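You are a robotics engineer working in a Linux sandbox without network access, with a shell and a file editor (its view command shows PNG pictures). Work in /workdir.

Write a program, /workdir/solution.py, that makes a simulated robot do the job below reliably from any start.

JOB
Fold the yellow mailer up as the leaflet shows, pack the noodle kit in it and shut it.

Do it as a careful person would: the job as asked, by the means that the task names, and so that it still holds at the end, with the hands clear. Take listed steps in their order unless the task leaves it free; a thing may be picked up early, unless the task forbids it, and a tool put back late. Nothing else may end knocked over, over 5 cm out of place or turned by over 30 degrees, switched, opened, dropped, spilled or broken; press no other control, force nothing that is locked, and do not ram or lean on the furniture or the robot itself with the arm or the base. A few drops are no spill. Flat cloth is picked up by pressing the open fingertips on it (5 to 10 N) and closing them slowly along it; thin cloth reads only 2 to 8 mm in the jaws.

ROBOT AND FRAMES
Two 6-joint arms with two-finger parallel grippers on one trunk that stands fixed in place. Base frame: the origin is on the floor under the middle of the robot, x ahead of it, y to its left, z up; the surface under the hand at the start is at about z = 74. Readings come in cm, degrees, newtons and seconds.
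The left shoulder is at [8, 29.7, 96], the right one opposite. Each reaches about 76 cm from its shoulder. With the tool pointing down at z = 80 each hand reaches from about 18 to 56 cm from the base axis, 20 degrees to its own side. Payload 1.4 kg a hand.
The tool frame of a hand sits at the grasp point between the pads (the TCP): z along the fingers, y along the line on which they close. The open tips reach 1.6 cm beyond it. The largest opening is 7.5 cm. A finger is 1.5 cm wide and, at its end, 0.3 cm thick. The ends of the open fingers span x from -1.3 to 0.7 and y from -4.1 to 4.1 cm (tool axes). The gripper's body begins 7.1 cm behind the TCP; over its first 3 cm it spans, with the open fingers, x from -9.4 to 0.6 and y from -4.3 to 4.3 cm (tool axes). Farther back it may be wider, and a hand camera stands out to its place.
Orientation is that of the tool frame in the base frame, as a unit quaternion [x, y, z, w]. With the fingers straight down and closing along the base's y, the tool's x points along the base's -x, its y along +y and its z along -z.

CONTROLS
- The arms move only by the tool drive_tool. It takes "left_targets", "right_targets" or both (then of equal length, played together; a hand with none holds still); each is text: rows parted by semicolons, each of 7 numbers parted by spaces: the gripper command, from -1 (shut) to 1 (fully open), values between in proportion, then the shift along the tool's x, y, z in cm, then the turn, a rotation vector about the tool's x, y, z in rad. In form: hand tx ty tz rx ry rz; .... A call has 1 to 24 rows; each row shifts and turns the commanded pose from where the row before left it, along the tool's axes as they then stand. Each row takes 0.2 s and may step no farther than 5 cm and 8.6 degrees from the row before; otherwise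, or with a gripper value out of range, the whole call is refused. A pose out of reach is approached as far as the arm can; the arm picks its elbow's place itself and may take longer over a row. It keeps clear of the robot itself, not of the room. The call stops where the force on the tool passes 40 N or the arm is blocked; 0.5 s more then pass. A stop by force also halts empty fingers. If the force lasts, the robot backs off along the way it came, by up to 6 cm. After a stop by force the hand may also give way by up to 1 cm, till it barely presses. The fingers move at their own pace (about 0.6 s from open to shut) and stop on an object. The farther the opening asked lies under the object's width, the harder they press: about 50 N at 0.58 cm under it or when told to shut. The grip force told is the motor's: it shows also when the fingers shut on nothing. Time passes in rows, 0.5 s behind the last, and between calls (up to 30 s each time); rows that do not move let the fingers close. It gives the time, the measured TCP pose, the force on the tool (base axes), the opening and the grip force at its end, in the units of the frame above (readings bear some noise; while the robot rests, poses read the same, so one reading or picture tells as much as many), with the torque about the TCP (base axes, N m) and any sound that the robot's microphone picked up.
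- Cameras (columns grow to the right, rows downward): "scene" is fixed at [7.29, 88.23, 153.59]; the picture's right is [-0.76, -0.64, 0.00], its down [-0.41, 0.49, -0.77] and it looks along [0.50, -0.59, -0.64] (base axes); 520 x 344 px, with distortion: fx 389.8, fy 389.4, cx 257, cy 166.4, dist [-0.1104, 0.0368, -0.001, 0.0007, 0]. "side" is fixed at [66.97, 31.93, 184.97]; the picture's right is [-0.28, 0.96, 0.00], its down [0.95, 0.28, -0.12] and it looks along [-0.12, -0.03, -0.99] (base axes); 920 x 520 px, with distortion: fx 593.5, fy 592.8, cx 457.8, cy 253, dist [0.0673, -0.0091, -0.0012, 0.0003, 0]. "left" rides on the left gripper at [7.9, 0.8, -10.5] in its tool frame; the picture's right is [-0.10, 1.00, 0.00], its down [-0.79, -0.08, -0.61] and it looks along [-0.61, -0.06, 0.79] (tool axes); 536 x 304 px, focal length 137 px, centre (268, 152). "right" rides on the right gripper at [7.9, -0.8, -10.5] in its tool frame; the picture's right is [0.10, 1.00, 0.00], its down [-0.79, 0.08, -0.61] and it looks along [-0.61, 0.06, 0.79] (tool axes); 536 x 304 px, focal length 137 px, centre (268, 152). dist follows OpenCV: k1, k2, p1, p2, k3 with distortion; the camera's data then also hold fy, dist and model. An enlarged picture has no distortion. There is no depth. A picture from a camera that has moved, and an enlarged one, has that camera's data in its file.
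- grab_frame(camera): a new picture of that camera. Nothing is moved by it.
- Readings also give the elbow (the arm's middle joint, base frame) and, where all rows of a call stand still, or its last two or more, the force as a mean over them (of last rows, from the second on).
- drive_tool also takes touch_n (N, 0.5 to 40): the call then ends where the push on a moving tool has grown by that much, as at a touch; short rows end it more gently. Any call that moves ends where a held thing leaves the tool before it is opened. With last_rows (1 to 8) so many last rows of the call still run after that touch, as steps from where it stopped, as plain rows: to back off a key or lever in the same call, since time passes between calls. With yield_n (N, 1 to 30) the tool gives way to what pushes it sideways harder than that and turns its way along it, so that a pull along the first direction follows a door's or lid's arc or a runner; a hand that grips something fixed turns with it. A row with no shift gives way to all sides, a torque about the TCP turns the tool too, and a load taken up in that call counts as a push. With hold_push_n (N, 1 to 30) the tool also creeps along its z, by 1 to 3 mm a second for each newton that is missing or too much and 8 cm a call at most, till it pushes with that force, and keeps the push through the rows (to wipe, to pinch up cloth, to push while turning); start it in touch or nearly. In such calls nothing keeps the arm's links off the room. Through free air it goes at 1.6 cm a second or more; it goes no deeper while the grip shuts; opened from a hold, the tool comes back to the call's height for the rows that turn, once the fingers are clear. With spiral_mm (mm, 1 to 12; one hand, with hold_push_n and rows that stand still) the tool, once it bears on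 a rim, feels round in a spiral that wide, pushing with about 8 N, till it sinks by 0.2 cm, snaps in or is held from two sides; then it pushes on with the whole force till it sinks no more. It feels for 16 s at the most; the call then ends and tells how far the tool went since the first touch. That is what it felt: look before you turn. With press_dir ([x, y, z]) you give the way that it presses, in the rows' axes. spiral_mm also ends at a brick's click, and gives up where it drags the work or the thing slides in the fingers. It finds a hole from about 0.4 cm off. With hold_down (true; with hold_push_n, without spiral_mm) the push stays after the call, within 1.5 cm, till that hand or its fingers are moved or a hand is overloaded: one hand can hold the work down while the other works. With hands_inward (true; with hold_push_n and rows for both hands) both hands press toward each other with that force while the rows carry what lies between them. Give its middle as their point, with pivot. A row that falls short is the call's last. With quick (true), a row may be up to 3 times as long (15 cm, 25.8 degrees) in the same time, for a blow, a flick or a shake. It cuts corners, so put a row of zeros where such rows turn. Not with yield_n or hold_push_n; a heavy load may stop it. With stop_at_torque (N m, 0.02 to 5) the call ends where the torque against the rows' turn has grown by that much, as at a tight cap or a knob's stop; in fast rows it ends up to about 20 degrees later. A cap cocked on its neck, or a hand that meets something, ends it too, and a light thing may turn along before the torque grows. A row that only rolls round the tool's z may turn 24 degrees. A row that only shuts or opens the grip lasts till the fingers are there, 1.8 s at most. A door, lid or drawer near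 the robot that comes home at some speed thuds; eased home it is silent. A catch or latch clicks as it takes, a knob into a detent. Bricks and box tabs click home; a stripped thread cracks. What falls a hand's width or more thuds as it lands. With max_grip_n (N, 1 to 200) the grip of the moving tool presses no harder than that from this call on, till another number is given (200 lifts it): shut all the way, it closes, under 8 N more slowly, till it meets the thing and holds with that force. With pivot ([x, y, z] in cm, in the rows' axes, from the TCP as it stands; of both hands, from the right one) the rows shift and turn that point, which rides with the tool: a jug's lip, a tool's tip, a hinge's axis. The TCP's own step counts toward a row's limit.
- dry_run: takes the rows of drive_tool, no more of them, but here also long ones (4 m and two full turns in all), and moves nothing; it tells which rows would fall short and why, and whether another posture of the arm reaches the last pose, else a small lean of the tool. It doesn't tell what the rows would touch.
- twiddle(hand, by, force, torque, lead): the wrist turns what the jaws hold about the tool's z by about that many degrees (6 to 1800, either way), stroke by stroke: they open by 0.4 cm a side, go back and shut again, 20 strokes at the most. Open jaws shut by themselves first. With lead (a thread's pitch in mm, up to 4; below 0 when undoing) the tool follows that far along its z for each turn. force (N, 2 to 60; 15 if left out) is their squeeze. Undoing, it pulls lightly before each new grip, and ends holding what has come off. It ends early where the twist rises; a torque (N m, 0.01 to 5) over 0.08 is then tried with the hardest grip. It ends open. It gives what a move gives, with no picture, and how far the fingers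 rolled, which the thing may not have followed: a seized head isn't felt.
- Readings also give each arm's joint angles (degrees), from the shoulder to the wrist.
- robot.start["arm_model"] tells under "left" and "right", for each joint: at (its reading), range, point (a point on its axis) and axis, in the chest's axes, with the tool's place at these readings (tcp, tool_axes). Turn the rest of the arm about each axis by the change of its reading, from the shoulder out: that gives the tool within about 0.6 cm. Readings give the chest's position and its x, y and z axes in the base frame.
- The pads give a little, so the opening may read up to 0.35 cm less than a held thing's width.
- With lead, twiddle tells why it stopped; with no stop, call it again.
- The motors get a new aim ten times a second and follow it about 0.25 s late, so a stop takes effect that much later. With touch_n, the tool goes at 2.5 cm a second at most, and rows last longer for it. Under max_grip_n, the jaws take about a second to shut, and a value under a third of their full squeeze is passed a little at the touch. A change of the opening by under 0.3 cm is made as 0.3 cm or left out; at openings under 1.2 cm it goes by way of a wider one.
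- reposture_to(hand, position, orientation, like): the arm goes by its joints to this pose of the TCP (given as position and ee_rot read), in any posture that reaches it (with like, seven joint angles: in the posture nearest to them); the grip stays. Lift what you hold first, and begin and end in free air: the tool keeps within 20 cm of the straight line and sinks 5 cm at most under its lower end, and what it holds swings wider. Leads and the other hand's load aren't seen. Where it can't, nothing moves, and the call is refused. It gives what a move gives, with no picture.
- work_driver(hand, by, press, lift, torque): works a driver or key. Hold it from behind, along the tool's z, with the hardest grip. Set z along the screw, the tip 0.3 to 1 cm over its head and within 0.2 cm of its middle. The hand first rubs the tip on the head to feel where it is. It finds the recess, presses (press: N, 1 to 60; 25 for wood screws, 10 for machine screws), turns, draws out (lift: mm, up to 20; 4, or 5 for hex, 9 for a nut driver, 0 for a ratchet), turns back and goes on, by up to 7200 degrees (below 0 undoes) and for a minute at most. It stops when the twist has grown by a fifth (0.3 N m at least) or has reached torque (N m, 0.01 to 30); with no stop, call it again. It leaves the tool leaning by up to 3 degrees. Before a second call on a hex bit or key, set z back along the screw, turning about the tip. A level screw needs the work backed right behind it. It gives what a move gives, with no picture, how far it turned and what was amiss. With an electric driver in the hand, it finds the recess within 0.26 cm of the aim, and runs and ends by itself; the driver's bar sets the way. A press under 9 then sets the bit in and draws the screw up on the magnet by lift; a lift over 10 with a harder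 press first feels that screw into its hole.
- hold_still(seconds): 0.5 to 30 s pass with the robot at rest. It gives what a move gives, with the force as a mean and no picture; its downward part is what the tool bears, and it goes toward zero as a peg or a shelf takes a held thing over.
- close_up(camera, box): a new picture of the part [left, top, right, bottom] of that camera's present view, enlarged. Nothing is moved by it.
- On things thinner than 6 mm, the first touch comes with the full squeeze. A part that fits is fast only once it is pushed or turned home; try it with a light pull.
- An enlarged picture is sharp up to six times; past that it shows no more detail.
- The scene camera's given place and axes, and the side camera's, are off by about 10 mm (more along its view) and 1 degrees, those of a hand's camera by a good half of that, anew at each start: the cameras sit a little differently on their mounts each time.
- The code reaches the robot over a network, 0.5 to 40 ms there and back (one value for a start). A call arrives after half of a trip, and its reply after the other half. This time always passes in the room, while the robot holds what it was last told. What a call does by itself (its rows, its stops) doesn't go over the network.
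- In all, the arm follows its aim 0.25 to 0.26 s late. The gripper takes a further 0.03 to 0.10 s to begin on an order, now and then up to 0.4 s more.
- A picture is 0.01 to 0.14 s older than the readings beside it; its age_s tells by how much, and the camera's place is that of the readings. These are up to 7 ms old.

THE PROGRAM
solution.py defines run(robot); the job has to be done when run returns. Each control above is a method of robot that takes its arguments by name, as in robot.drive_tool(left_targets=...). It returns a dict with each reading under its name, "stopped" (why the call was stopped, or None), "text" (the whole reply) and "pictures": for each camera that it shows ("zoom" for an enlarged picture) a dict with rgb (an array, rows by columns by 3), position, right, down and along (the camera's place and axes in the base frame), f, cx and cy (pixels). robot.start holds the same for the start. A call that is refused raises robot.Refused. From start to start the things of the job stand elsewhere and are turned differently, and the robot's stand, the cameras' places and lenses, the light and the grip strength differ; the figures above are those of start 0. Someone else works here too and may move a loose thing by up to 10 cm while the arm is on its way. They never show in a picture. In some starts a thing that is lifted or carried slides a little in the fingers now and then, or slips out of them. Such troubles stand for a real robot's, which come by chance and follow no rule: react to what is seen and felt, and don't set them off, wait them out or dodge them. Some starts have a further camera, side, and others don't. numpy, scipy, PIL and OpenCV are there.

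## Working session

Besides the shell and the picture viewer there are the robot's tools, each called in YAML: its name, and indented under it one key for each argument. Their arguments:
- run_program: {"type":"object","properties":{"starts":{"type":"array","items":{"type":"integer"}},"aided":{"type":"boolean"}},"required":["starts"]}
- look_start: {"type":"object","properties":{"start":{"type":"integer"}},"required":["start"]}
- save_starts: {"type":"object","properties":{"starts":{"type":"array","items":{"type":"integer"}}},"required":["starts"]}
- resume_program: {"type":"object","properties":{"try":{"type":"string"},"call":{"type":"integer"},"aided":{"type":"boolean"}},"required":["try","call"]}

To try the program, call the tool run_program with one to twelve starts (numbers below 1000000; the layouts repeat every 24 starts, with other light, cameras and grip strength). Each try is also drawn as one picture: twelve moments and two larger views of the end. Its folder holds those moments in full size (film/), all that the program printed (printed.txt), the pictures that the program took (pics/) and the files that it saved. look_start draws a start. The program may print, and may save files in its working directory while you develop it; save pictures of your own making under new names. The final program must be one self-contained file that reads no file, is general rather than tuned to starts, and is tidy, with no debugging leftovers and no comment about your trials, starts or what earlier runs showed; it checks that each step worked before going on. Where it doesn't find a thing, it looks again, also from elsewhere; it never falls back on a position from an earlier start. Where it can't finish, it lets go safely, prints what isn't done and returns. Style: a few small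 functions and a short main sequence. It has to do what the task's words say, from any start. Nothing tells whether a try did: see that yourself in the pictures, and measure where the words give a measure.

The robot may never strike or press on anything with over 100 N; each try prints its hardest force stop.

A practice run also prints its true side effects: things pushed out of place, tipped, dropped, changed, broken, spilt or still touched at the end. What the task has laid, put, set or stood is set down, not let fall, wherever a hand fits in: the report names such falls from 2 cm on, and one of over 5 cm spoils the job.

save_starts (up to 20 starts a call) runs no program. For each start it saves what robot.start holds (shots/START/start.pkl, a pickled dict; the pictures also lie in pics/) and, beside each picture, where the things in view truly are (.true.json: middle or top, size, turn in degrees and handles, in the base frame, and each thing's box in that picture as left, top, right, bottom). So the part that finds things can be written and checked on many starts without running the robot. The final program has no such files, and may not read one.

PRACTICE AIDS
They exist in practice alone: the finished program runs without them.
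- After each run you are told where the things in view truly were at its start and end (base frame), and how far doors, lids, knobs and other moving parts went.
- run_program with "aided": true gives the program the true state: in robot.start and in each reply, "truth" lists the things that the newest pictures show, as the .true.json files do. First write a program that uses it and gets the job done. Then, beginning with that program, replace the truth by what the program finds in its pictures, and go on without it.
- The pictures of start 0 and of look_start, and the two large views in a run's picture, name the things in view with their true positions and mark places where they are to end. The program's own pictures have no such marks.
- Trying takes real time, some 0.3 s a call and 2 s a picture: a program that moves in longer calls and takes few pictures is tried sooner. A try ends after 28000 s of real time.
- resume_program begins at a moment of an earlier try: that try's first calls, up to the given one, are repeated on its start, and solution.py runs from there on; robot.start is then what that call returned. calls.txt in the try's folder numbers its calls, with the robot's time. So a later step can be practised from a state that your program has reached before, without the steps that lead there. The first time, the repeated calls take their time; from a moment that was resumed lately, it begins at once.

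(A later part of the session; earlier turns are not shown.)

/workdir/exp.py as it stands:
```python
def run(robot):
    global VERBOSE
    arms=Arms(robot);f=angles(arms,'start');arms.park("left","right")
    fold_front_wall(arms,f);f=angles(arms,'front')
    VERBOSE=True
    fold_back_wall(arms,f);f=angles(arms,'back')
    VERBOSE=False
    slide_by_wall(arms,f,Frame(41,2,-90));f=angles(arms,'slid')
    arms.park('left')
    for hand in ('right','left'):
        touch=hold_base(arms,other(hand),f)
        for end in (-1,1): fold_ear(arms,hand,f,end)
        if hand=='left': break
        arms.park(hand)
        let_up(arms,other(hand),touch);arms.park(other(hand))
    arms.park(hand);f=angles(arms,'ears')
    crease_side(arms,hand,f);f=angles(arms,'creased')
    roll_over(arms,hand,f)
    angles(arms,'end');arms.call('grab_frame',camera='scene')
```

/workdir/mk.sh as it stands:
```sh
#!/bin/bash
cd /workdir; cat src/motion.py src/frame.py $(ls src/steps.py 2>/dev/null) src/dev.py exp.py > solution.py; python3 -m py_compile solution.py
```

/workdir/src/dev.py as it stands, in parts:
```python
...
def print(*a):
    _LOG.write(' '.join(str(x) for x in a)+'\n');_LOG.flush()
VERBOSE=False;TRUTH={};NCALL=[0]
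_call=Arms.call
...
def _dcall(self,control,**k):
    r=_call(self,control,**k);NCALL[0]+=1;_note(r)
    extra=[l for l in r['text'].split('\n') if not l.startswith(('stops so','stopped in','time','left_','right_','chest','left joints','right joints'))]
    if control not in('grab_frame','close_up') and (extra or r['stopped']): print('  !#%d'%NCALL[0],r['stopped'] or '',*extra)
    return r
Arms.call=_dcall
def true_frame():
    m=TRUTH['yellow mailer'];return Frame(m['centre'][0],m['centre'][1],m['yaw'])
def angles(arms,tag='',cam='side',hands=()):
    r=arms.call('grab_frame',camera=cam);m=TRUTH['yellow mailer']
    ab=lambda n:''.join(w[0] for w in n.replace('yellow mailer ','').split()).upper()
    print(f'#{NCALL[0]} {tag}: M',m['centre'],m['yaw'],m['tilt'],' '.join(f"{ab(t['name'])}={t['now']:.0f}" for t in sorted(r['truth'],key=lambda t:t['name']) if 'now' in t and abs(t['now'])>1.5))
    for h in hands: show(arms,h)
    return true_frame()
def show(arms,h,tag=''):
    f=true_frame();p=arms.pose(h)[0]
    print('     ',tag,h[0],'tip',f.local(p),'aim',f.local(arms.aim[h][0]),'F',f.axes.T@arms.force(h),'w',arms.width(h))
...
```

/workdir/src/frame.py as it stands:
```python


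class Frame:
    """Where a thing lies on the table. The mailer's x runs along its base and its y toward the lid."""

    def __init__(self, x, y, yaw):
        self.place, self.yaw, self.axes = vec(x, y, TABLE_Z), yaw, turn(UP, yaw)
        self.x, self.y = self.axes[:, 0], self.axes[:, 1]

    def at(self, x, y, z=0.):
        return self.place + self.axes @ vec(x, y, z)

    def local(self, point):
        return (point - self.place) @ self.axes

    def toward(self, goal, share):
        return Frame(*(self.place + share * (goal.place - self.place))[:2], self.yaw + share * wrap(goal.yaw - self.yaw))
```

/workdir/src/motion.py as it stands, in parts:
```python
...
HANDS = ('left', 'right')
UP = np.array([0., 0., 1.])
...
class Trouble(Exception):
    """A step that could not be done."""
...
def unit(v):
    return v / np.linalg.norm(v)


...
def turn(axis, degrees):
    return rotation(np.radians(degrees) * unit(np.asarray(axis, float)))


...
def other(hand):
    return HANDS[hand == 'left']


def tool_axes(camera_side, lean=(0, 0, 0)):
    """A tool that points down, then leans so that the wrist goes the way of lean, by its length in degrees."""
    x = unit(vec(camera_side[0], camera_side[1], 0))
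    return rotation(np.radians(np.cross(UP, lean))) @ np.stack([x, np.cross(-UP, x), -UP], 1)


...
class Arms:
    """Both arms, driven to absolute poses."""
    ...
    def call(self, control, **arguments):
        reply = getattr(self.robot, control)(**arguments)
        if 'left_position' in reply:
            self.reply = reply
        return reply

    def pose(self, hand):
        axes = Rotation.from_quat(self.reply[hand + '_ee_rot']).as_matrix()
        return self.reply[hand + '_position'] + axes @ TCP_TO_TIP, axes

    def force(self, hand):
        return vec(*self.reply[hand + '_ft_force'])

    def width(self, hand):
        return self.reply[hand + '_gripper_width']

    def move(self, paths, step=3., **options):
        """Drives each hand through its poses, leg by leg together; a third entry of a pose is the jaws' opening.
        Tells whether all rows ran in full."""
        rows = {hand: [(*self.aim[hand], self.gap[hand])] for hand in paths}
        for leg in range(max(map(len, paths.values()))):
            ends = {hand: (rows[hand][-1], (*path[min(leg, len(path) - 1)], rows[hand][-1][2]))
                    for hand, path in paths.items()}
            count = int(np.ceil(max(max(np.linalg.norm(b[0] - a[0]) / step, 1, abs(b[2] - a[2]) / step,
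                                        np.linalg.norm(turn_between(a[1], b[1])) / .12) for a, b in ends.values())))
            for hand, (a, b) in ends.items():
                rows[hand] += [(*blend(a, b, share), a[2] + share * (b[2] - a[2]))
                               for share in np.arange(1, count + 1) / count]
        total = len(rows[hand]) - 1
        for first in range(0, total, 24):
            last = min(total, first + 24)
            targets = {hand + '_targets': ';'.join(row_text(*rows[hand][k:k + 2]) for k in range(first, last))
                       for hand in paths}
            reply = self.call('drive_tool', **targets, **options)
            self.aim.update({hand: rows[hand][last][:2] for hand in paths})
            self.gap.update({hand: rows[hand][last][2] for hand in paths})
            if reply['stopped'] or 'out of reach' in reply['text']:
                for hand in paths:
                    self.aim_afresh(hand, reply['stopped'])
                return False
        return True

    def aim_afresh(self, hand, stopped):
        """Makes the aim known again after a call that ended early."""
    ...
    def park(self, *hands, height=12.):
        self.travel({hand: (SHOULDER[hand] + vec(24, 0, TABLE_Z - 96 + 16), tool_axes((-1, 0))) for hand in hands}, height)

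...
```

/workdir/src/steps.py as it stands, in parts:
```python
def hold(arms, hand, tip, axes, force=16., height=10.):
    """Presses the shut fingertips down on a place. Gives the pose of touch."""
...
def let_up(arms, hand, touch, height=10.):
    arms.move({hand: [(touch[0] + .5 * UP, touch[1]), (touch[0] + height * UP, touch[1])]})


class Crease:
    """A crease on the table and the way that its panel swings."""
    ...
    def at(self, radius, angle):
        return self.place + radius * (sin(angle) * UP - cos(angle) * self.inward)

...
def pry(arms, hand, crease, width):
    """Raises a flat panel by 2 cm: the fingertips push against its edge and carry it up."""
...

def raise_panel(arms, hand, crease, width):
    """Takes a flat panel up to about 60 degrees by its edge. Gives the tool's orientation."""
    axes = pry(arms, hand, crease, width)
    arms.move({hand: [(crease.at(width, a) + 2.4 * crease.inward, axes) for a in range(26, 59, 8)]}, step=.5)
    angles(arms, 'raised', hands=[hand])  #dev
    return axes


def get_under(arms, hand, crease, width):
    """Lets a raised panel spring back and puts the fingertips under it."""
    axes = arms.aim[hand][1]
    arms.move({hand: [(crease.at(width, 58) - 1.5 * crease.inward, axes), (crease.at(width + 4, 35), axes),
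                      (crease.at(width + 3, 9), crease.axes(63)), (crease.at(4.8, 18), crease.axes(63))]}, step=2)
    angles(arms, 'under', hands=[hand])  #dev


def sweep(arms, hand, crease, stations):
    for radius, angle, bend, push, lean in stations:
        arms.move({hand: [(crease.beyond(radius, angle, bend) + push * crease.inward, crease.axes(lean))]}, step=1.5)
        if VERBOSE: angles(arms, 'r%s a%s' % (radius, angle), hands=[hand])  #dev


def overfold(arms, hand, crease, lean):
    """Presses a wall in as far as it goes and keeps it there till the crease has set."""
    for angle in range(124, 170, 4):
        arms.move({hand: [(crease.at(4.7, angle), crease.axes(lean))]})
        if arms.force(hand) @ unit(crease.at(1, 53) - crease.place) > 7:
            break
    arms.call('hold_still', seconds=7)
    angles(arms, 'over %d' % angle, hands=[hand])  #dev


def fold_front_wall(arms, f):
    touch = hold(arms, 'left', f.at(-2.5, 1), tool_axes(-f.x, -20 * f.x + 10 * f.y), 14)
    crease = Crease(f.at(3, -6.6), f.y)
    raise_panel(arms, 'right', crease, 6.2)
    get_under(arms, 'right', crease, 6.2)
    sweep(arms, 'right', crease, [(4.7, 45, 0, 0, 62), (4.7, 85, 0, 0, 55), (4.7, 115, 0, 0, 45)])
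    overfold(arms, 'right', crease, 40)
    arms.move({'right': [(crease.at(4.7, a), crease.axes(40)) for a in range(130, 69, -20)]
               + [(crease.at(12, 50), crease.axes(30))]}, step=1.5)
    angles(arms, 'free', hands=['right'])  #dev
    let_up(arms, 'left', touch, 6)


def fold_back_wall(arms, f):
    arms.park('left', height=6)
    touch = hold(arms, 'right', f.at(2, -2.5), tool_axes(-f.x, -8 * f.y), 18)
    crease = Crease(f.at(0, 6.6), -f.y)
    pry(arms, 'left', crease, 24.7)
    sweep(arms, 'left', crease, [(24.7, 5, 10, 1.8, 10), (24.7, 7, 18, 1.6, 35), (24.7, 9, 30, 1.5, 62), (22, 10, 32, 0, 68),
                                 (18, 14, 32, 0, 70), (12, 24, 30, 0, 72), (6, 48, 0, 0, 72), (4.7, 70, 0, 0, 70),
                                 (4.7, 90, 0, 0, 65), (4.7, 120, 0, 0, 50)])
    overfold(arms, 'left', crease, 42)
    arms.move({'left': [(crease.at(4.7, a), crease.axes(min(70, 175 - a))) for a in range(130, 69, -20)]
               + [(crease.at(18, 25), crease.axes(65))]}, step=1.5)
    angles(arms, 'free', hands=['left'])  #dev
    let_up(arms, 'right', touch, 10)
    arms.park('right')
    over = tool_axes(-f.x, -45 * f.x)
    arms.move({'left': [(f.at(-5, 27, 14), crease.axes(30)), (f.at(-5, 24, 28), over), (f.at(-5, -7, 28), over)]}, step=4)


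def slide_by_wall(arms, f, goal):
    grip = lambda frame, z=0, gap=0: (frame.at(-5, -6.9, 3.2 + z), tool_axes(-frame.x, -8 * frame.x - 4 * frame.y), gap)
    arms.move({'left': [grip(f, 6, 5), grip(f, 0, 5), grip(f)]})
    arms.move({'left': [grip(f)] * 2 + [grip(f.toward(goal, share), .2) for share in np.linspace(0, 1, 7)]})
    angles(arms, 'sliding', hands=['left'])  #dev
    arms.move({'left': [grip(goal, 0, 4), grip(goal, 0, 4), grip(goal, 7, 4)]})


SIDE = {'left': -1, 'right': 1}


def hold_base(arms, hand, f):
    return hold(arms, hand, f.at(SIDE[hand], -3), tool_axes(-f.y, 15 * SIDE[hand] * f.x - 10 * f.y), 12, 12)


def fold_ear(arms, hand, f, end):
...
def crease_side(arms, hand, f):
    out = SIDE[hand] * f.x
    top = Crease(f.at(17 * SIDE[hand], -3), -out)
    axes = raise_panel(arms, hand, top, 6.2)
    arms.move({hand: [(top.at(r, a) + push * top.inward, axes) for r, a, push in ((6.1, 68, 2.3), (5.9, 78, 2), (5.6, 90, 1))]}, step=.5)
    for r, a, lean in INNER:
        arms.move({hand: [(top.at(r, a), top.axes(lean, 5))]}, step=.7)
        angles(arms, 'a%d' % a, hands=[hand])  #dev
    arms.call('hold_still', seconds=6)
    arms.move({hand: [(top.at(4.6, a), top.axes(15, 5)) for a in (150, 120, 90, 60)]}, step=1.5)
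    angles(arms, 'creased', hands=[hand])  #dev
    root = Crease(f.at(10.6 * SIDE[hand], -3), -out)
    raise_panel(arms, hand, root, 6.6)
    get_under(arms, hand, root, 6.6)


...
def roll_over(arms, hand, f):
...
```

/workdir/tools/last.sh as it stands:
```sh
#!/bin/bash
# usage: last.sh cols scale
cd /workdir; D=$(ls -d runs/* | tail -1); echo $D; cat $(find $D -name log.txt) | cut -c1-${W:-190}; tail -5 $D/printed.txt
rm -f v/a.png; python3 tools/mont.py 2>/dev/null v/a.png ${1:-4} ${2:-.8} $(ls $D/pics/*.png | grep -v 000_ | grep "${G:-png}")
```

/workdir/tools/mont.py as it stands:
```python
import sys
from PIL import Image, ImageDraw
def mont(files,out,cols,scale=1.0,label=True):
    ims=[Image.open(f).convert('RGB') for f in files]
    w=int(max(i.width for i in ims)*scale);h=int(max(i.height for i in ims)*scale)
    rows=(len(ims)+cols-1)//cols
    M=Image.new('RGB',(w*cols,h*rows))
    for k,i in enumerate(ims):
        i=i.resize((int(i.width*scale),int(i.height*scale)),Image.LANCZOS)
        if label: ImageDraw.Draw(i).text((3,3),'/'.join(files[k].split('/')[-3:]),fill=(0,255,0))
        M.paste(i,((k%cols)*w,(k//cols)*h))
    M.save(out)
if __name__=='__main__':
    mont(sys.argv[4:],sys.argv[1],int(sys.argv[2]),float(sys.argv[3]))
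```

```bash
cd /workdir; grep -n "def fold_front_wall" -A22 runs/039_start10/solution.py; grep -n "def pry" -A24 runs/039_start10/solution.py; for r in 039 045 046 047; do echo == $r; grep -A1 "pried\|raised\|under\|pre " runs/${r}_start10/log.txt | grep -v '^--' | cut -c1-150 | head -24; done
```

```text
307:def fold_front_wall(arms, f, held):
308-    over, down = tool_axes(-f.x, -45 * f.x), tool_axes(-f.x, -25 * f.x)
309-    arms.move({'left': [(f.at(-5, 22, 28), over), (f.at(-5, 1.5, 28), over), (f.at(-5, 1.5, 10), down)]}, step=4)
310-    touch = hold(arms, 'left', f.at(-2.5, 1.5), down, 16, 2)
311-    let_up(arms, 'right', held, 6)
312-    angles(arms, 'handed over', hands=HANDS)  #dev
313-    crease = Crease(f.at(3, -6.6), f.y)
314-    pry(arms, 'right', crease, 6.2)
315-    sweep(arms, 'right', crease, [(6.2, 32, 0, 2, 5), (6.2, 46, 0, 1.8, 18), (6.1, 58, 0, 1.4, 32), (4.9, 85, 0, 0, 40),
316-                                  (4.7, 110, 0, 0, 40), (4.7, 135, 0, 0, 40), (4.7, 153, 0, 0, 40)])
317-    arms.move({'right': [(crease.at(4.7, a), crease.axes(40)) for a in range(140, 59, -20)]
318-               + [(crease.at(12, 40), crease.axes(30))]}, step=1.5)
319-    angles(arms, 'free', hands=['right'])  #dev
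320-    arms.park('right')
321-    let_up(arms, 'left', touch, 9)
322-
323-
324-def slide_by_wall(arms, f, goal):
325-    grip = lambda frame, z=0, gap=0: (frame.at(-5, -7.5, 3.2 + z), tool_axes(-frame.x, -8 * frame.x - 8 * frame.y), gap)
326-    arms.move({'left': [grip(f, 6, 5), grip(f, 0, 5), grip(f)]})
327-    arms.move({'left': [grip(f)] * 2 + [grip(f.toward(goal, share), .2) for share in np.linspace(0, 1, 7)]})
328-    arms.move({'left': [grip(goal, 0, 4), grip(goal, 0, 4), grip(goal, 7, 4)]})
329-np.set_printoptions(precision=2,suppress=True,linewidth=200)
267:def pry(arms, hand, crease, width):
268-    """Raises a flat panel by 2 cm: the fingertips push against its edge and carry it up."""
269-    along, inward = crease.along, crease.inward
270-    for twist, tilt, lean, push in PRIES:
271-        axes = tool_axes(along * cos(twist) + inward * sin(twist), tilt * along - lean * inward)
272-        outside = crease.at(width + 1.8, 0)
273-        arms.gap[hand] = 0
274-        arms.travel({hand: (outside + 2 * UP, axes)}, 4)
275-        crease.place[2] = outside[2] = arms.feel_down({hand: (outside + UP, axes)})[hand][0][2]
276-        arc = lambda heights: [(crease.at(width, np.degrees(np.arcsin(h / width))) + push * inward, axes) for h in heights]
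277-        arms.move({hand: [(outside - .6 * UP, axes)] + arc([-.6])}, step=.7)
278-        show(arms, hand, 'pre')  #dev
279-        arms.move({hand: arc(np.r_[np.arange(-.4, 1.1, .18), 1.4, 2])})
280-        angles(arms, 'pried', hands=[hand])  #dev
281-        tip = arms.pose(hand)[0]
282-        if (arms.aim[hand][0] - tip) @ inward > 1:
283-            crease.place += (tip - crease.at(np.sqrt(width ** 2 - 4), 0)) @ inward * inward
284-            return axes
285-    raise Trouble('a flat panel would not come up')
286-
287-
288-def sweep(arms, hand, crease, stations):
289-    for radius, angle, bend, push, lean in stations:
290-        arms.move({hand: [(crease.beyond(radius, angle, bend) + push * crease.inward, crease.axes(lean))]}, step=1.5)
291-        if VERBOSE or angle>145: angles(arms, 'r%s a%s' % (radius, angle), hands=[hand])  #dev
== 039
      pre r tip [  2.72 -12.43  -0.22] aim [ 3.   -9.57 -0.72] F [ 1.05 -6.52  6.6 ] w 0.0
#12 pried: M [39.8, -0.1, 74.1] -10.0 0 BW=72 FW=17 L=17
       r tip [  2.69 -11.52   1.73] aim [ 3.   -9.27  1.88] F [ 1.26 -4.25 -2.1 ] w 0.0
== 045
== 046
== 047
```

```bash
cd /workdir; python3 - <<'E'
s=open('src/steps.py').read()
a=s.index('def raise_panel'); b=s.index('def get_under')
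s=s[:a]+'''def raise_panel(arms, hand, crease, width):
    """Takes a flat panel up to about 60 degrees by its edge. Gives the tool's orientation."""
    for _ in range(3):
        flat = pry(arms, hand, crease, width)
        axes = turn(np.cross(crease.inward, UP), 10) @ flat
        arms.move({hand: [(crease.at(width, 21) + 2.1 * crease.inward, axes)]
                   + [(crease.at(width, a) + 1.9 * crease.inward, axes) for a in range(26, 59, 8)]}, step=.5)
        angles(arms, 'raised', hands=[hand])  #dev
        if (arms.aim[hand][0] - arms.pose(hand)[0]) @ crease.inward > .7:
            return axes
    raise Trouble('a panel kept slipping off the fingertips')


'''+s[b:]
a=s.index('def overfold'); b=s.index('def fold_front_wall')
s=s[:a]+'''def overfold(arms, hand, crease, lean, force):
    """Presses a wall in as far as it goes and keeps it there till the crease has set."""
    for angle in range(128, 170, 4):
        arms.move({hand: [(crease.at(4.7, angle), crease.axes(lean))]})
        show(arms, hand, 'over %d' % angle)  #dev
        if arms.force(hand) @ unit(crease.at(1, 53) - crease.place) > force:
            break
    arms.call('hold_still', seconds=7)
    angles(arms, 'over %d' % angle, hands=[hand])  #dev


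'''+s[b:]
s=s.replace("overfold(arms, 'right', crease, 40)","overfold(arms, 'right', crease, 40, 8)").replace("overfold(arms, 'left', crease, 42)","overfold(arms, 'left', crease, 42, 16)")
s=s.replace("""[(f.at(-5, 27, 14), crease.axes(30)), (f.at(-5, 24, 28), over),""","""[(f.at(-3, 33, 9), crease.axes(50)), (f.at(-5, 33, 18), over), (f.at(-5, 27, 28), over),""")
s=s.replace("f.at(2, -2.5), tool_axes(-f.x, -8 * f.y), 18)","f.at(1, -1.8), tool_axes(-f.x, -13 * f.y - 15 * f.x), 18)")
open('src/steps.py','w').write(s)
E
python3 - <<'E'
s=open('/workdir/exp.py').read()
s=s.replace("    VERBOSE=True\n","").replace("    VERBOSE=False\n","")
s=s.replace("f=angles(arms,'front')","f=angles(arms,'front');assert TRUTH['front wall']['now']>70").replace("f=angles(arms,'back')","f=angles(arms,'back');assert TRUTH['back wall']['now']>70")
open('/workdir/exp.py','w').write(s)
E
./mk.sh
```

```text
(no output)
```

resume_program:
  try: "runs/016_start10"
  call: 52
  aided: true

```text
start 10: the program ran to its end; ended at 317 s after 175 calls; force stops 0; side effects: kit is still touched; kit left side is still touched; kit left inner is still touched; picture: runs/050_start10/film.png
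truly, at the start (base frame, cm): yellow mailer middle [37.1, 2.7, 74.1], turned -106.0 degrees; noodle kit middle [67.0, -23.2, 75.9], turned 130.0 degrees; yellow mailer inside top [37.5, 2.6, 74.2], turned -106.0 degrees; yellow mailer right inner wall middle [31.6, -16.9, 74.1], turned to 0.0 degrees (shut 90.0, open 0.0); yellow mailer right wall top middle [32.5, -13.7, 74.1], turned to 0.0 degrees (shut 90.0, open 0.0); yellow mailer right back ear middle [42.7, -12.7, 74.1], turned to 0.0 degrees (shut 90.0, open 0.0); yellow mailer right outer wall middle [33.4, -10.5, 74.1], turned to 0.0 degrees (shut 90.0, open 0.0); yellow mailer left front ear middle [31.5, 18.1, 74.1], turned to -0.0 degrees (shut 90.0, open 0.0); yellow mailer front wall middle [27.8, 5.3, 74.1], turned to 0.0 degrees (shut 90.0, open 0.0); yellow mailer left outer wall middle [40.8, 15.9, 74.1], turned to 0.0 degrees (shut 90.0, open 0.0); yellow mailer left wall top middle [41.7, 19.1, 74.1], turned to 0.0 degrees (shut 90.0, open 0.0); yellow mailer right lid wing middle [52.6, -14.3, 74.1], turned to 0.0 degrees (shut 90.0, open 0.0); yellow mailer left inner wall middle [42.6, 22.3, 74.1], turned to 0.0 degrees (shut 90.0, open 0.0); yellow mailer right front ear middle [24.3, -7.5, 74.1], turned to -0.0 degrees (shut 90.0, open 0.0); yellow mailer left back ear middle [49.9, 12.9, 74.1], turned to 0.0 degrees (shut 90.0, open 0.0); yellow mailer back wall middle [46.4, 0.1, 74.1], turned to -0.0 degrees (shut 90.0, open 0.0)
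truly, at the end (base frame, cm): yellow mailer middle [42.0, 2.9, 74.1], turned -90.0 degrees; noodle kit middle [67.0, -23.2, 75.9], turned 130.0 degrees; yellow mailer inside top [42.4, 2.9, 74.2], turned -90.0 degrees; yellow mailer left wall top middle [42.0, 12.7, 80.5], turned to 11.2 degrees (shut 90.0, open 0.0); yellow mailer left inner wall middle [42.0, 9.6, 80.1], turned to 84.2 degrees (shut 90.0, open 0.0); yellow mailer left front ear middle [37.3, 11.4, 77.4], turned to 126.5 degrees (shut 90.0, open 0.0); yellow mailer front wall middle [34.9, 2.9, 77.1], turned to 80.8 degrees (shut 90.0, open 0.0); yellow mailer left outer wall middle [42.0, 13.1, 77.2], turned to 96.5 degrees (shut 90.0, open 0.0); yellow mailer right front ear middle [37.8, -7.9, 77.5], turned to 81.6 degrees (shut 90.0, open 0.0); yellow mailer left back ear middle [47.5, 10.7, 77.2], turned to 148.3 degrees (shut 90.0, open 0.0); yellow mailer back wall middle [49.0, 2.8, 77.2], turned to 82.7 degrees (shut 90.0, open 0.0); yellow mailer right back ear middle [46.1, -7.9, 77.4], turned to 81.6 degrees (shut 90.0, open 0.0); yellow mailer right outer wall middle [42.0, -10.8, 74.1], turned to 0.0 degrees (shut 90.0, open 0.0); yellow mailer right wall top middle [42.0, -14.2, 74.1], turned to 0.4 degrees (shut 90.0, open 0.0); yellow mailer left lid wing middle [53.2, 15.0, 85.8], turned to 0.3 degrees (shut 90.0, open 0.0); yellow mailer lid middle [53.1, 2.8, 85.6], turned to -27.4 degrees (shut 90.0, open 0.0)
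truly, parts that move: yellow mailer right inner wall turns from 90 (shut) to 0 (open) degrees: 0 at the start, 0 to 0 on the way, -0 at the end; yellow mailer right wall top turns from 90 (shut) to 0 (open) degrees: 0 at the start, 0 to 0.5 on the way, 0.4 at the end; yellow mailer right back ear turns from 90 (shut) to 0 (open) degrees: 0 at the start, -6.3 to 140.7 on the way, 81.6 at the end; yellow mailer right outer wall turns from 90 (shut) to 0 (open) degrees: 0 at the start, 0 to 0.9 on the way, 0 at the end; yellow mailer left front ear turns from 90 (shut) to 0 (open) degrees: -0 at the start, -14.9 to 147.2 on the way, 126.5 at the end; yellow mailer front wall turns from 90 (shut) to 0 (open) degrees: 0 at the start, 0 to 145.3 on the way, 80.8 at the end; yellow mailer left outer wall turns from 90 (shut) to 0 (open) degrees: 0 at the start, -0.1 to 96.5 on the way, 96.5 at the end; yellow mailer left wall top turns from 90 (shut) to 0 (open) degrees: 0 at the start, 0 to 19.2 on the way, 11.2 at the end
```

```bash
cd /workdir; G=scene tools/last.sh 4 .6
```

```text
runs/050_start10
#1 start: M [39.8, 0.1, 74.1] -10.0 0 
      pre r tip [  2.62 -11.8   -0.15] aim [ 3.   -9.57 -0.77] F [-0.92 -7.47  2.1 ] w 0.0
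#17 pried: M [39.8, 0.1, 74.1] -10.0 0 FW=18
       r tip [  2.69 -11.43   1.92] aim [ 3.   -9.27  1.83] F [ 0.59 -5.07 -1.9 ] w 0.0
#19 raised: M [39.8, 0.1, 74.1] -10.0 0 FW=3
       r tip [ 3.16 -7.09  5.37] aim [ 3.   -6.95  5.09] F [-0.09 -0.63 -1.  ] w 0.0
      pre r tip [  2.69 -11.8   -0.2 ] aim [ 3.   -8.53 -0.82] F [-0.29 -9.29  1.4 ] w 0.0
#30 pried: M [39.8, 0.1, 74.1] -10.0 0 FW=21
       r tip [  2.71 -11.31   1.88] aim [ 3.   -8.23  1.78] F [ 1.57 -8.35 -1.  ] w 0.0
#32 raised: M [39.8, 0.1, 74.1] -10.0 0 FW=59
       r tip [ 2.79 -8.87  5.08] aim [ 3.   -6.82  5.04] F [-0.34 -5.54  3.3 ] w 0.0
#34 under: M [39.8, 0.1, 74.1] -10.0 0 FW=28
       r tip [  2.98 -10.08   1.53] aim [  3.   -10.     1.27] F [ 0.02 -0.1  -0.3 ] w 0.0
      over 128 r tip [ 2.94 -3.33  3.25] aim [ 2.9  -2.56  3.49] F [-1.41 -6.95  3.8 ] w 0.0
      over 132 r tip [ 2.9  -3.11  3.01] aim [ 2.9  -2.31  3.28] F [-0.04 -7.83  6.  ] w 0.0
#41 over 132: M [39.9, 0.2, 74.1] -10.0 0 FW=145 LFE=-15 RFE=-15
       r tip [ 2.93 -3.18  2.99] aim [ 2.92 -2.41  3.28] F [ 0.04 -5.98  4.6 ] w 0.0
#43 free: M [39.9, 0.2, 74.1] -10.0 0 FW=86
       r tip [  2.92 -13.02   9.25] aim [  2.92 -13.27   8.98] F [ 0.99 -0.43  0.3 ] w 0.0
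#45 front: M [39.9, 0.2, 74.1] -10.0 0 FW=86
      pre l tip [ 0.08 30.95 -0.15] aim [-0.   28.09 -0.78] F [1.4  9.89 4.6 ] w 0.0
#61 pried: M [39.9, 0.1, 74.1] -10.0 0 FW=86 L=5 TF=4
       l tip [ 0.02 30.92  2.05] aim [-0.02 28.12  1.82] F [-0.1   8.61  0.4 ] w 0.0
      over 128 l tip [0.86 4.9  3.11] aim [0.06 3.52 3.53] F [ 0.7 11.6  6.7] w 0.0
      over 132 l tip [0.83 4.75 3.04] aim [0.06 3.27 3.32] F [-0.15 12.36  7.8 ] w 0.0
      over 136 l tip [0.84 4.5  2.86] aim [0.06 3.04 3.09] F [-1.77 11.16  8.3 ] w 0.0
      over 140 l tip [0.8  4.2  2.63] aim [0.06 2.82 2.85] F [ 0.22 11.41  9.3 ] w 0.0
      over 144 l tip [0.79 4.04 2.5 ] aim [0.06 2.61 2.59] F [-0.85 13.46 12.5 ] w 0.0
#78 over 144: M [39.8, 0.0, 74.1] -10.0 0 BW=141 FW=86 LBE=-6 L=-53 RBE=-6
       l tip [0.8  3.99 2.47] aim [0.06 2.61 2.59] F [-0.22 11.64 10.7 ] w 0.0
#80 free: M [39.8, 0.0, 74.1] -10.0 0 BW=72 FW=86 L=-27 TF=3
       l tip [ 0.01 22.57  7.56] aim [ 0.06 22.73  7.43] F [-1.07 -1.41 -0.4 ] w 0.0
#84 back: M [39.8, 0.0, 74.1] -10.0 0 BW=71 FW=86 L=-27 TF=3
#87 sliding: M [42.0, 2.9, 74.3] -91.0 1 BW=68 FW=86 L=-27
       l tip [-3.25 -7.6   3.5 ] aim [-3.96 -7.97  3.4 ] F [1.29 0.82 0.6 ] w 0.12
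#89 slid: M [42.0, 2.9, 74.1] -91.0 0 BW=67 FW=86 L=-27
#99 ear: M [42.1, 2.9, 74.1] -90.0 0 BW=67 FW=81 L=-27 RFE=141
       r tip [ 6.85 -4.41  2.54] aim [ 6.91 -4.54  2.4 ] F [ 0.4  0.2 -1. ] w 0.0
#104 ear: M [42.1, 2.9, 74.1] -90.0 0 BW=66 FW=80 L=-27 RBE=141 RFE=82
       r tip [7.11 4.19 2.75] aim [7.06 4.09 2.4 ] F [ 1.  -0.1  0.7] w 0.0
#118 ear: M [42.0, 2.9, 74.1] -90.0 0 BW=66 FW=81 LFE=147 L=-27 RBE=82 RFE=82
       l tip [-7.13 -4.28  2.3 ] aim [-7.06 -4.19  2.4 ] F [-0.1  0.8 -0.9] w 0.0
#123 ear: M [42.0, 2.9, 74.1] -90.0 0 BW=66 FW=81 LBE=146 LFE=86 L=-27 RBE=82 RFE=82
       l tip [-6.77  4.49  2.53] aim [-6.91  4.44  2.4 ] F [-0.5 -0.9  0.7] w 0.0
#126 ears: M [42.0, 2.9, 74.1] -90.0 0 BW=66 FW=81 LBE=85 LFE=86 L=-27 RBE=82 RFE=82
      pre l tip [-22.87  -3.14  -0.27] aim [-19.97  -3.    -0.74] F [-9.5 -1.   5.9] w 0.0
#135 pried: M [42.0, 2.9, 74.1] -90.0 0 BW=66 FW=81 LBE=85 LFE=86 LIW=10 LWT=10 L=-27 RBE=82 RFE=82
       l tip [-22.42  -3.08   2.04] aim [-19.67  -3.     1.86] F [-7.4  0.5  0.6] w 0.0
#137 raised: M [42.0, 2.9, 74.1] -90.0 0 BW=66 FW=81 LBE=85 LFE=86 LIW=44 LWT=10 L=-27 RBE=82 RFE=82
       l tip [-20.34  -3.07   5.04] aim [-17.94  -3.     5.12] F [-6.9  0.3  5.5] w 0.0
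#140 a110: M [42.0, 2.9, 74.1] -90.0 0 BW=66 FW=81 LBE=85 LFE=86 LIW=101 LWT=10 RBE=82 RFE=82
       l tip [-15.04  -3.1    4.43] aim [-14.88  -3.     4.47] F [-0.9 -1.   1.2] w 0.0
#142 a128: M [42.0, 2.9, 74.1] -90.0 0 BW=66 FW=81 LBE=85 LFE=86 LIW=124 LWT=9 RBE=82 RFE=82
       l tip [-14.01  -3.07   3.23] aim [-13.78  -3.     3.41] F [-0.1 -1.8  1.4] w 0.0
#144 a145: M [42.0, 2.9, 74.1] -90.0 0 BW=66 FW=81 LBE=85 LFE=86 LIW=143 LWT=9 RBE=82 RFE=82
       l tip [-13.27  -3.07   2.32] aim [-13.03  -3.     2.33] F [-1.1 -1.   1.9] w 0.0
#146 a166: M [42.0, 2.9, 74.1] -90.0 0 BW=66 FW=81 LBE=85 LFE=86 LIW=156 LWT=18 L=-27 RBE=82 RFE=82
       l tip [-12.7   -3.1    0.94] aim [-12.38  -3.     0.9 ] F [-0.6 -0.1  2.9] w 0.0
#149 creased: M [42.0, 2.9, 74.1] -90.0 0 BW=66 FW=81 LBE=85 LFE=86 LIW=92 LWT=8 L=-27 RBE=82 RFE=82
       l tip [-18.99  -2.88   3.8 ] aim [-18.85  -3.     3.85] F [ 0.4 -0.2  0.5] w 0.0
      pre l tip [-16.53  -3.4   -0.28] aim [-13.97  -3.    -0.7 ] F [-6.7 -0.1  7.6] w 0.0
#158 pried: M [42.0, 2.9, 74.1] -90.0 0 BW=66 FW=81 LBE=85 LFE=86 LIW=108 LOW=18 LWT=10 L=-27 RBE=82 RFE=82
       l tip [-16.08  -3.34   1.77] aim [-13.69  -3.     1.9 ] F [-7.1  0.4 -0.4] w 0.0
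#160 raised: M [42.0, 2.9, 74.1] -90.0 0 BW=66 FW=81 LBE=85 LFE=86 LIW=94 LOW=56 LWT=8 RBE=82 RFE=82
       l tip [-13.47  -3.33   5.28] aim [-11.39  -3.     5.5 ] F [-5.5  0.4  5.4] w 0.0
#162 under: M [42.0, 2.9, 74.1] -90.0 0 BW=66 FW=81 LBE=85 LFE=86 LIW=93 LOW=28 LWT=8 L=-27 RBE=82 RFE=82
       l tip [-14.16  -3.06   1.25] aim [-14.36  -3.     1.39] F [-0.7  0.9 -1.3] w 0.0
#163 creased: M [42.0, 2.9, 74.1] -90.0 0 BW=66 FW=81 LBE=85 LFE=86 LIW=93 LOW=28 LWT=8 L=-27 RBE=82 RFE=82
#167 (1.5, 4.2, 5.3, 64): M [42.0, 2.9, 74.1] -90.0 0 BW=68 FW=81 LBE=85 LFE=86 LIW=88 LOW=65 L=-27 RBE=82 RFE=82
       l tip [-10.95  -2.87   6.33] aim [-10.94  -3.     6.58] F [-0.9  0.7 -1.8] w 5.29
#169 (1, 4.2, 5, 48): M [42.0, 2.9, 74.1] -90.0 0 BW=68 FW=81 LBE=105 LFE=87 LIW=89 LOW=78 L=-27 RBE=82 RFE=82
       l tip [-9.59 -2.7   6.38] aim [-9.93 -3.    6.06] F [-0.1  2.3 -0.1] w 5.0
#171 (1, 4.2, 4.2, 28): M [42.0, 2.9, 74.1] -90.0 0 BW=75 FW=80 LBE=132 LFE=95 LIW=92 LOW=91 L=-27 RBE=82 RFE=82
       l tip [-8.31 -2.41  6.2 ] aim [-9.75 -3.    5.19] F [ 1.4 -0.8  7. ] w 4.3
#173 (1, 4, 3.7, 10): M [42.0, 2.9, 74.1] -90.0 0 BW=83 FW=81 LBE=148 LFE=126 LIW=84 LOW=96 LWT=11 L=-27 RBE=82 RFE=82
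       l tip [-7.35 -2.55  5.83] aim [-9.78 -3.    4.32] F [-4.1 -3.7 26.9] w 3.98
#174 end: M [42.0, 2.9, 74.1] -90.0 0 BW=83 FW=81 LBE=148 LIW=84 LOW=96 LWT=11 L=-27 RBE=82 RFE=82
```

```bash
cd /workdir; python3 - <<'E'
s=open('src/steps.py').read()
a=s.index('def fold_front_wall'); b=s.index('def slide_by_wall')
new='''def fold_back_wall(arms, f):
    touch = hold(arms, 'right', f.at(3, -3.2), tool_axes(-f.x, -40 * f.y), 16)
    crease = Crease(f.at(0, 6.6), -f.y)
    pry(arms, 'left', crease, 24.7)
    sweep(arms, 'left', crease, [(24.7, 5, 10, 2.3, 10), (24.7, 7, 18, 2, 35), (24.7, 9, 30, 1.8, 62), (22, 10, 32, 0, 68),
                                 (18, 14, 32, 0, 70), (12, 24, 30, 0, 72), (6, 48, 0, 0, 72), (4.7, 70, 0, 0, 70),
                                 (4.7, 90, 0, 0, 65), (4.7, 120, 0, 0, 50)])
    overfold(arms, 'left', crease, 38, 14)
    arms.move({'left': [(crease.at(4.7, a), crease.axes(min(65, 170 - a))) for a in range(130, 69, -20)]
               + [(crease.at(18, 30), crease.axes(60))]}, step=1.5)
    angles(arms, 'free', hands=['left'])  #dev
    return touch


def fold_front_wall(arms, f, held):
    over, down = tool_axes(-f.x, -45 * f.x), tool_axes(-f.x, -25 * f.x)
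    arms.move({'left': [(f.at(-5, 26, 20), over), (f.at(-5, 22, 28), over), (f.at(-5, -1, 28), over), (f.at(-5, 0, 10), down)]}, step=4)
    touch = hold(arms, 'left', f.at(-2.5, 1), down, 14, 2)
    let_up(arms, 'right', held, 6)
    angles(arms, 'handed over', hands=HANDS)  #dev
    crease = Crease(f.at(3, -6.6), f.y)
    raise_panel(arms, 'right', crease, 6.2)
    get_under(arms, 'right', crease, 6.2)
    sweep(arms, 'right', crease, [(4.7, 45, 0, 0, 62), (4.7, 85, 0, 0, 55), (4.7, 115, 0, 0, 45)])
    overfold(arms, 'right', crease, 40, 10)
    arms.move({'right': [(crease.at(4.7, a), crease.axes(40)) for a in range(130, 69, -20)]
               + [(crease.at(12, 40), crease.axes(30))]}, step=1.5)
    angles(arms, 'free', hands=['right'])  #dev
    arms.park('right')
    let_up(arms, 'left', touch, 9)


'''
s=s[:a]+new+s[b:]
s=s.replace("crease.place += (tip - crease.at(np.sqrt(width ** 2 - 4), 0)) @ inward * inward","crease.place += ((tip - crease.at(np.sqrt(width ** 2 - 4), 0)) @ inward - .6) * inward")
s=s.replace("+ 2.1 * crease.inward, axes)]","+ 3 * crease.inward, axes)]").replace("+ 1.9 * crease.inward, axes) for a in range(26","+ 2.7 * crease.inward, axes) for a in range(26")
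s=s.replace("        show(arms, hand, 'over %d' % angle)  #dev\n","").replace("        show(arms, hand, 'pre')  #dev\n","")
s=s.replace("        angles(arms, 'a%d' % a, hands=[hand])  #dev\n    arms.call('hold_still', seconds=6)\n","    arms.call('hold_still', seconds=6)\n    angles(arms, 'a%d' % a, hands=[hand])  #dev\n")
s=s.replace("((6.1, 68, 2.3), (5.9, 78, 2), (5.6, 90, 1))","((6.1, 68, 2.5), (5.9, 78, 2.2), (5.6, 90, 1.2))")
open('src/steps.py','w').write(s)
s=open('src/dev.py').read()
a=s.index('def angles');b=s.index('_move=')
s=s[:a]+'''LAST={}
def angles(arms,tag='',cam='side',hands=(),full=False):
    r=arms.call('grab_frame',camera=cam);m=TRUTH['yellow mailer']
    ab=lambda n:''.join(w[0] for w in n.replace('yellow mailer ','').split()).upper()
    now={ab(t['name']):t['now'] for t in r['truth'] if 'now' in t}
    M=(*m['centre'],m['yaw'],m['tilt']);txt=''
    if 'M' not in LAST or np.abs(np.subtract(M,LAST['M'])).max()>.25 or full: txt='M%s '%(M,);LAST['M']=M
    if not any(t['name']=='yellow mailer' for t in r['truth']): txt+='(base unseen) '
    for k in sorted(now):
        if abs(now[k]-LAST.get(k,0))>1.5 or (full and abs(now[k])>1.5): txt+=f'{k}={now[k]:.0f} ';LAST[k]=now[k]
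    print(f'#{NCALL[0]} {tag}:',txt,*[state(arms,h) for h in hands])
    return true_frame()
def state(arms,h):
    f=true_frame();p=arms.pose(h)[0];s=lambda v,n=1:'('+' '.join('%.*f'%(n,x) for x in v)+')'
    return '| %s tip%s aim%s F%s'%(h[0],s(f.local(p)),s(f.local(arms.aim[h][0])),s(f.axes.T@arms.force(h),0))+(' w%.2f'%arms.width(h) if arms.width(h)>.01 else '')
def show(arms,h,tag=''):
    print('    ',tag,state(arms,h))
'''+s[b:]
open('src/dev.py','w').write(s)
E
cat > exp.py <<'E'
def run(robot):
    global VERBOSE
    arms=Arms(robot);f=angles(arms,'start');arms.park("left")
    held=fold_back_wall(arms,f);f=angles(arms,'back');assert TRUTH['back wall']['now']>70
    fold_front_wall(arms,f,held);f=angles(arms,'front');assert TRUTH['front wall']['now']>70
    slide_by_wall(arms,f,Frame(41,2,-90));f=angles(arms,'slid')
    arms.park('left')
    for hand in ('right','left'):
        touch=hold_base(arms,other(hand),f)
        for end in (-1,1): fold_ear(arms,hand,f,end)
        if hand=='left': break
        arms.park(hand)
        let_up(arms,other(hand),touch);arms.park(other(hand))
    arms.park(hand);f=angles(arms,'ears')
    crease_side(arms,hand,f);f=angles(arms,'creased',full=True)
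    roll_over(arms,hand,f)
    angles(arms,'end');arms.call('grab_frame',camera='scene')
E
./mk.sh
```

```text
(no output)
```

resume_program:
  try: "runs/016_start10"
  call: 52
  aided: true

```text
start 10: the program crashed; ended at 322 s after 186 calls; force stops 2, the hardest at 42 N; side effects: kit front is still touched; picture: runs/051_start10/film.png
truly, at the start (base frame, cm): yellow mailer middle [37.1, 2.7, 74.1], turned -106.0 degrees; noodle kit middle [67.0, -23.2, 75.9], turned 130.0 degrees; yellow mailer inside top [37.5, 2.6, 74.2], turned -106.0 degrees; yellow mailer right inner wall middle [31.6, -16.9, 74.1], turned to 0.0 degrees (shut 90.0, open 0.0); yellow mailer right wall top middle [32.5, -13.7, 74.1], turned to 0.0 degrees (shut 90.0, open 0.0); yellow mailer right back ear middle [42.7, -12.7, 74.1], turned to 0.0 degrees (shut 90.0, open 0.0); yellow mailer right outer wall middle [33.4, -10.5, 74.1], turned to 0.0 degrees (shut 90.0, open 0.0); yellow mailer left front ear middle [31.5, 18.1, 74.1], turned to -0.0 degrees (shut 90.0, open 0.0); yellow mailer front wall middle [27.8, 5.3, 74.1], turned to 0.0 degrees (shut 90.0, open 0.0); yellow mailer left outer wall middle [40.8, 15.9, 74.1], turned to 0.0 degrees (shut 90.0, open 0.0); yellow mailer left wall top middle [41.7, 19.1, 74.1], turned to 0.0 degrees (shut 90.0, open 0.0); yellow mailer right lid wing middle [52.6, -14.3, 74.1], turned to 0.0 degrees (shut 90.0, open 0.0); yellow mailer left inner wall middle [42.6, 22.3, 74.1], turned to 0.0 degrees (shut 90.0, open 0.0); yellow mailer right front ear middle [24.3, -7.5, 74.1], turned to -0.0 degrees (shut 90.0, open 0.0); yellow mailer left back ear middle [49.9, 12.9, 74.1], turned to 0.0 degrees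 (shut 90.0, open 0.0); yellow mailer back wall middle [46.4, 0.1, 74.1], turned to -0.0 degrees (shut 90.0, open 0.0)
truly, at the end (base frame, cm): yellow mailer middle [56.8, 1.9, 74.2], turned -76.0 degrees; noodle kit middle [70.0, -27.9, 75.9], turned 119.0 degrees; yellow mailer inside top [57.2, 2.0, 74.3], turned -76.0 degrees; yellow mailer left inner wall middle [51.7, 21.6, 74.3], turned to 0.2 degrees (shut 90.0, open 0.0); yellow mailer front wall middle [48.2, -0.3, 76.3], turned to 40.2 degrees (shut 90.0, open 0.0); yellow mailer left wall top middle [52.6, 18.4, 74.2], turned to 0.3 degrees (shut 90.0, open 0.0); yellow mailer left outer wall middle [53.4, 15.2, 74.2], turned to 0.4 degrees (shut 90.0, open 0.0); yellow mailer left front ear middle [44.8, 12.6, 76.0], turned to -4.7 degrees (shut 90.0, open 0.0); yellow mailer left back ear middle [60.9, 16.7, 76.9], turned to -0.4 degrees (shut 90.0, open 0.0); yellow mailer right front ear middle [51.5, -13.2, 76.0], turned to -4.7 degrees (shut 90.0, open 0.0); yellow mailer left lid wing middle [64.1, 16.3, 86.4], turned to 0.3 degrees (shut 90.0, open 0.0); yellow mailer right outer wall middle [60.3, -11.3, 74.2], turned to 0.0 degrees (shut 90.0, open 0.0); yellow mailer back wall middle [64.2, 3.9, 77.0], turned to 70.8 degrees (shut 90.0, open 0.0); yellow mailer right wall top middle [61.1, -14.5, 74.2], turned to -0.0 degrees (shut 90.0, open 0.0); yellow mailer lid middle [67.0, 4.6, 86.2], turned to 3.4 degrees (shut 90.0, open 0.0); yellow mailer right inner wall middle [61.9, -17.7, 74.2], turned to -0.0 degrees (shut 90.0, open 0.0)
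truly, parts that move: yellow mailer right inner wall turns from 90 (shut) to 0 (open) degrees: 0 at the start, -0.1 to 0 on the way, -0 at the end; yellow mailer right wall top turns from 90 (shut) to 0 (open) degrees: 0 at the start, -0.2 to 0 on the way, -0 at the end; yellow mailer right back ear turns from 90 (shut) to 0 (open) degrees: 0 at the start, -14.9 to 0.3 on the way, -0.5 at the end; yellow mailer right outer wall turns from 90 (shut) to 0 (open) degrees: 0 at the start, 0 to 0.4 on the way, 0 at the end; yellow mailer left front ear turns from 90 (shut) to 0 (open) degrees: -0 at the start, -20.4 to 0.1 on the way, -4.7 at the end; yellow mailer front wall turns from 90 (shut) to 0 (open) degrees: 0 at the start, 0 to 146.7 on the way, 40.2 at the end; yellow mailer left outer wall turns from 90 (shut) to 0 (open) degrees: 0 at the start, 0 to 1 on the way, 0.4 at the end; yellow mailer left wall top turns from 90 (shut) to 0 (open) degrees: 0 at the start, 0 to 0.4 on the way, 0.3 at the end
Traceback (most recent call last):
  File "solution.py", line 467, in run
    crease_side(arms,hand,f);f=angles(arms,'creased',full=True)
    ~~~~~~~~~~~^^^^^^^^^^^^^
  File "solution.py", line 386, in crease_side
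    axes = raise_panel(arms, hand, top, 6.2)
  File "solution.py", line 290, in raise_panel
    flat = pry(arms, hand, crease, width)
  File "solution.py", line 284, in pry
    raise Trouble('a flat panel would not come up')
<run_path>.Trouble: a flat panel would not come up
```

```bash
cd /workdir; G=scene tools/last.sh 4 .6
```

```text
runs/051_start10
#1 start: M(39.8, 0.1, 74.1, -10.0, 0) 
#18 pried: L=6 TF=4  | l tip(-0.2 30.9 2.2) aim(-0.1 28.0 1.9) F(1 8 -0)
#36 over 148: BW=145 L=-6 LBE=-15 RBE=-15 TF=-1  | l tip(0.1 3.4 2.7) aim(-0.0 3.0 2.4) F(-1 8 9)
#38 free: BW=85 L=5 LBE=-0 RBE=-0  | l tip(0.1 22.6 9.0) aim(-0.0 22.6 8.9) F(-1 -1 0)
#39 back: 
#47 handed over:  | l tip(-2.7 1.0 0.7) aim(-4.7 2.1 -0.7) F(-0 -2 16) | r tip(3.0 -3.4 6.7) aim(3.0 -3.1 6.7) F(-0 0 -1)
#57 pried: M(39.8, 0.1, 74.1, -9.0, 0) FW=19  | r tip(2.7 -11.5 2.0) aim(2.9 -9.4 1.9) F(-0 -5 -2)
#59 raised: FW=56  | r tip(2.6 -9.1 5.2) aim(2.8 -6.9 5.2) F(0 -6 3)
#61 under: FW=25  | r tip(2.8 -11.0 1.9) aim(2.7 -10.9 1.4) F(-0 -1 -0)
  !#69 stopped in row 1 (left hand): the force on the tool passed its limit at 40 N (the readings are from after the stop); the commanded pose is now the measured one
#73 over 152: M(40.2, 1.6, 74.1, -6.0, 0) BW=81 FW=147 LFE=-20 RFE=-20  | r tip(2.8 -3.4 2.7) aim(2.6 -3.7 2.1) F(-0 -5 7)
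#75 free: FW=87 LFE=-8 RFE=-8  | r tip(1.7 -16.8 7.4) aim(1.7 -17.0 7.6) F(0 0 -1)
#78 front: 
#81 sliding: M(45.2, 3.1, 74.1, -89.0, 0) BW=79 FW=79  | l tip(-1.7 -8.2 5.1) aim(-4.1 -11.0 3.4) F(2 2 4) w0.16
#83 slid: M(45.0, 3.2, 74.1, -90.0, 0) 
#98 ear: M(48.3, 5.0, 74.1, -75.0, 0) RFE=-5  | r tip(6.4 -9.8 2.0) aim(6.5 -9.6 2.4) F(0 -0 -0)
#103 ear: M(48.4, 4.9, 74.1, -74.0, 0)  | r tip(8.6 -1.7 2.4) aim(8.6 -1.5 2.4) F(-0 -0 0)
  !#108 stopped in row 16 (right hand): the force on the tool passed its limit at 42 N (the readings are from after the stop); the commanded pose is now the measured one
#118 ear: M(55.5, 6.3, 74.1, -79.0, 0) BW=71 FW=18 LFE=-1 RFE=-1  | l tip(-5.2 -12.4 3.4) aim(-6.6 -13.8 2.4) F(-1 0 -0)
#123 ear: L=3  | l tip(-3.8 -3.7 4.3) aim(-5.0 -5.3 2.4) F(-0 -1 1)
#126 ears: 
#139 pried: M(57.1, 2.4, 74.2, -77.0, 1) FW=39 LFE=-5 RFE=-5  | l tip(-22.8 -1.7 2.8) aim(-23.9 -3.0 1.9) F(0 2 -0)
#149 pried: M(56.8, 2.0, 74.2, -76.0, 1)  | l tip(-22.8 -1.0 3.1) aim(-23.9 -2.2 2.3) F(1 1 -1)
#163 pried:  | l tip(-23.0 -0.9 2.6) aim(-24.3 -2.2 1.7) F(0 2 -0)
#173 pried:  | l tip(-22.8 -0.9 3.2) aim(-24.0 -2.2 2.3) F(0 0 0)
#186 pried:  | l tip(-22.2 -0.9 3.0) aim(-23.4 -2.2 2.1) F(-0 -0 -1)
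  File "solution.py", line 290, in raise_panel
    flat = pry(arms, hand, crease, width)
  File "solution.py", line 284, in pry
    raise Trouble('a flat panel would not come up')
<run_path>.Trouble: a flat panel would not come up
```

```bash
cd /workdir; python3 - <<'E'
s=open('src/steps.py').read()
s=s.replace("overfold(arms, 'right', crease, 40, 10)","overfold(arms, 'right', crease, 24, 7)").replace("overfold(arms, 'left', crease, 38, 14)","overfold(arms, 'left', crease, 30, 10)")
s=s.replace("crease = Crease(f.at(3, -6.6), f.y)","crease = Crease(f.at(4.5, -6.6), f.y)").replace("(4.7, 115, 0, 0, 45)])","(4.7, 115, 0, 0, 35)])")
open('src/steps.py','w').write(s)
s=open('src/motion.py').read()
s=s.replace("""                for hand in paths:
                    self.aim_afresh(hand, reply['stopped'])""","""                for hand in HANDS if reply['stopped'] else paths:
                    self.aim_afresh(hand, reply['stopped'])""")
open('src/motion.py','w').write(s)
s=open('src/dev.py').read()
s=s.replace("    return r\nArms.call","    if STRICT and (r.get('stopped') or 'out of reach' in r['text']): angles(self,'STOP',hands=HANDS,full=True);_call(self,'grab_frame',camera='scene');raise SystemExit\n    return r\nArms.call").replace("VERBOSE=False;","VERBOSE=False;STRICT=True;")
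s=s.replace("if STRICT and (","if STRICT and control=='drive_tool' and (").replace("raise SystemExit","raise Trouble('stop')")
open('src/dev.py','w').write(s)
E
./mk.sh
```

```text
(no output)
```

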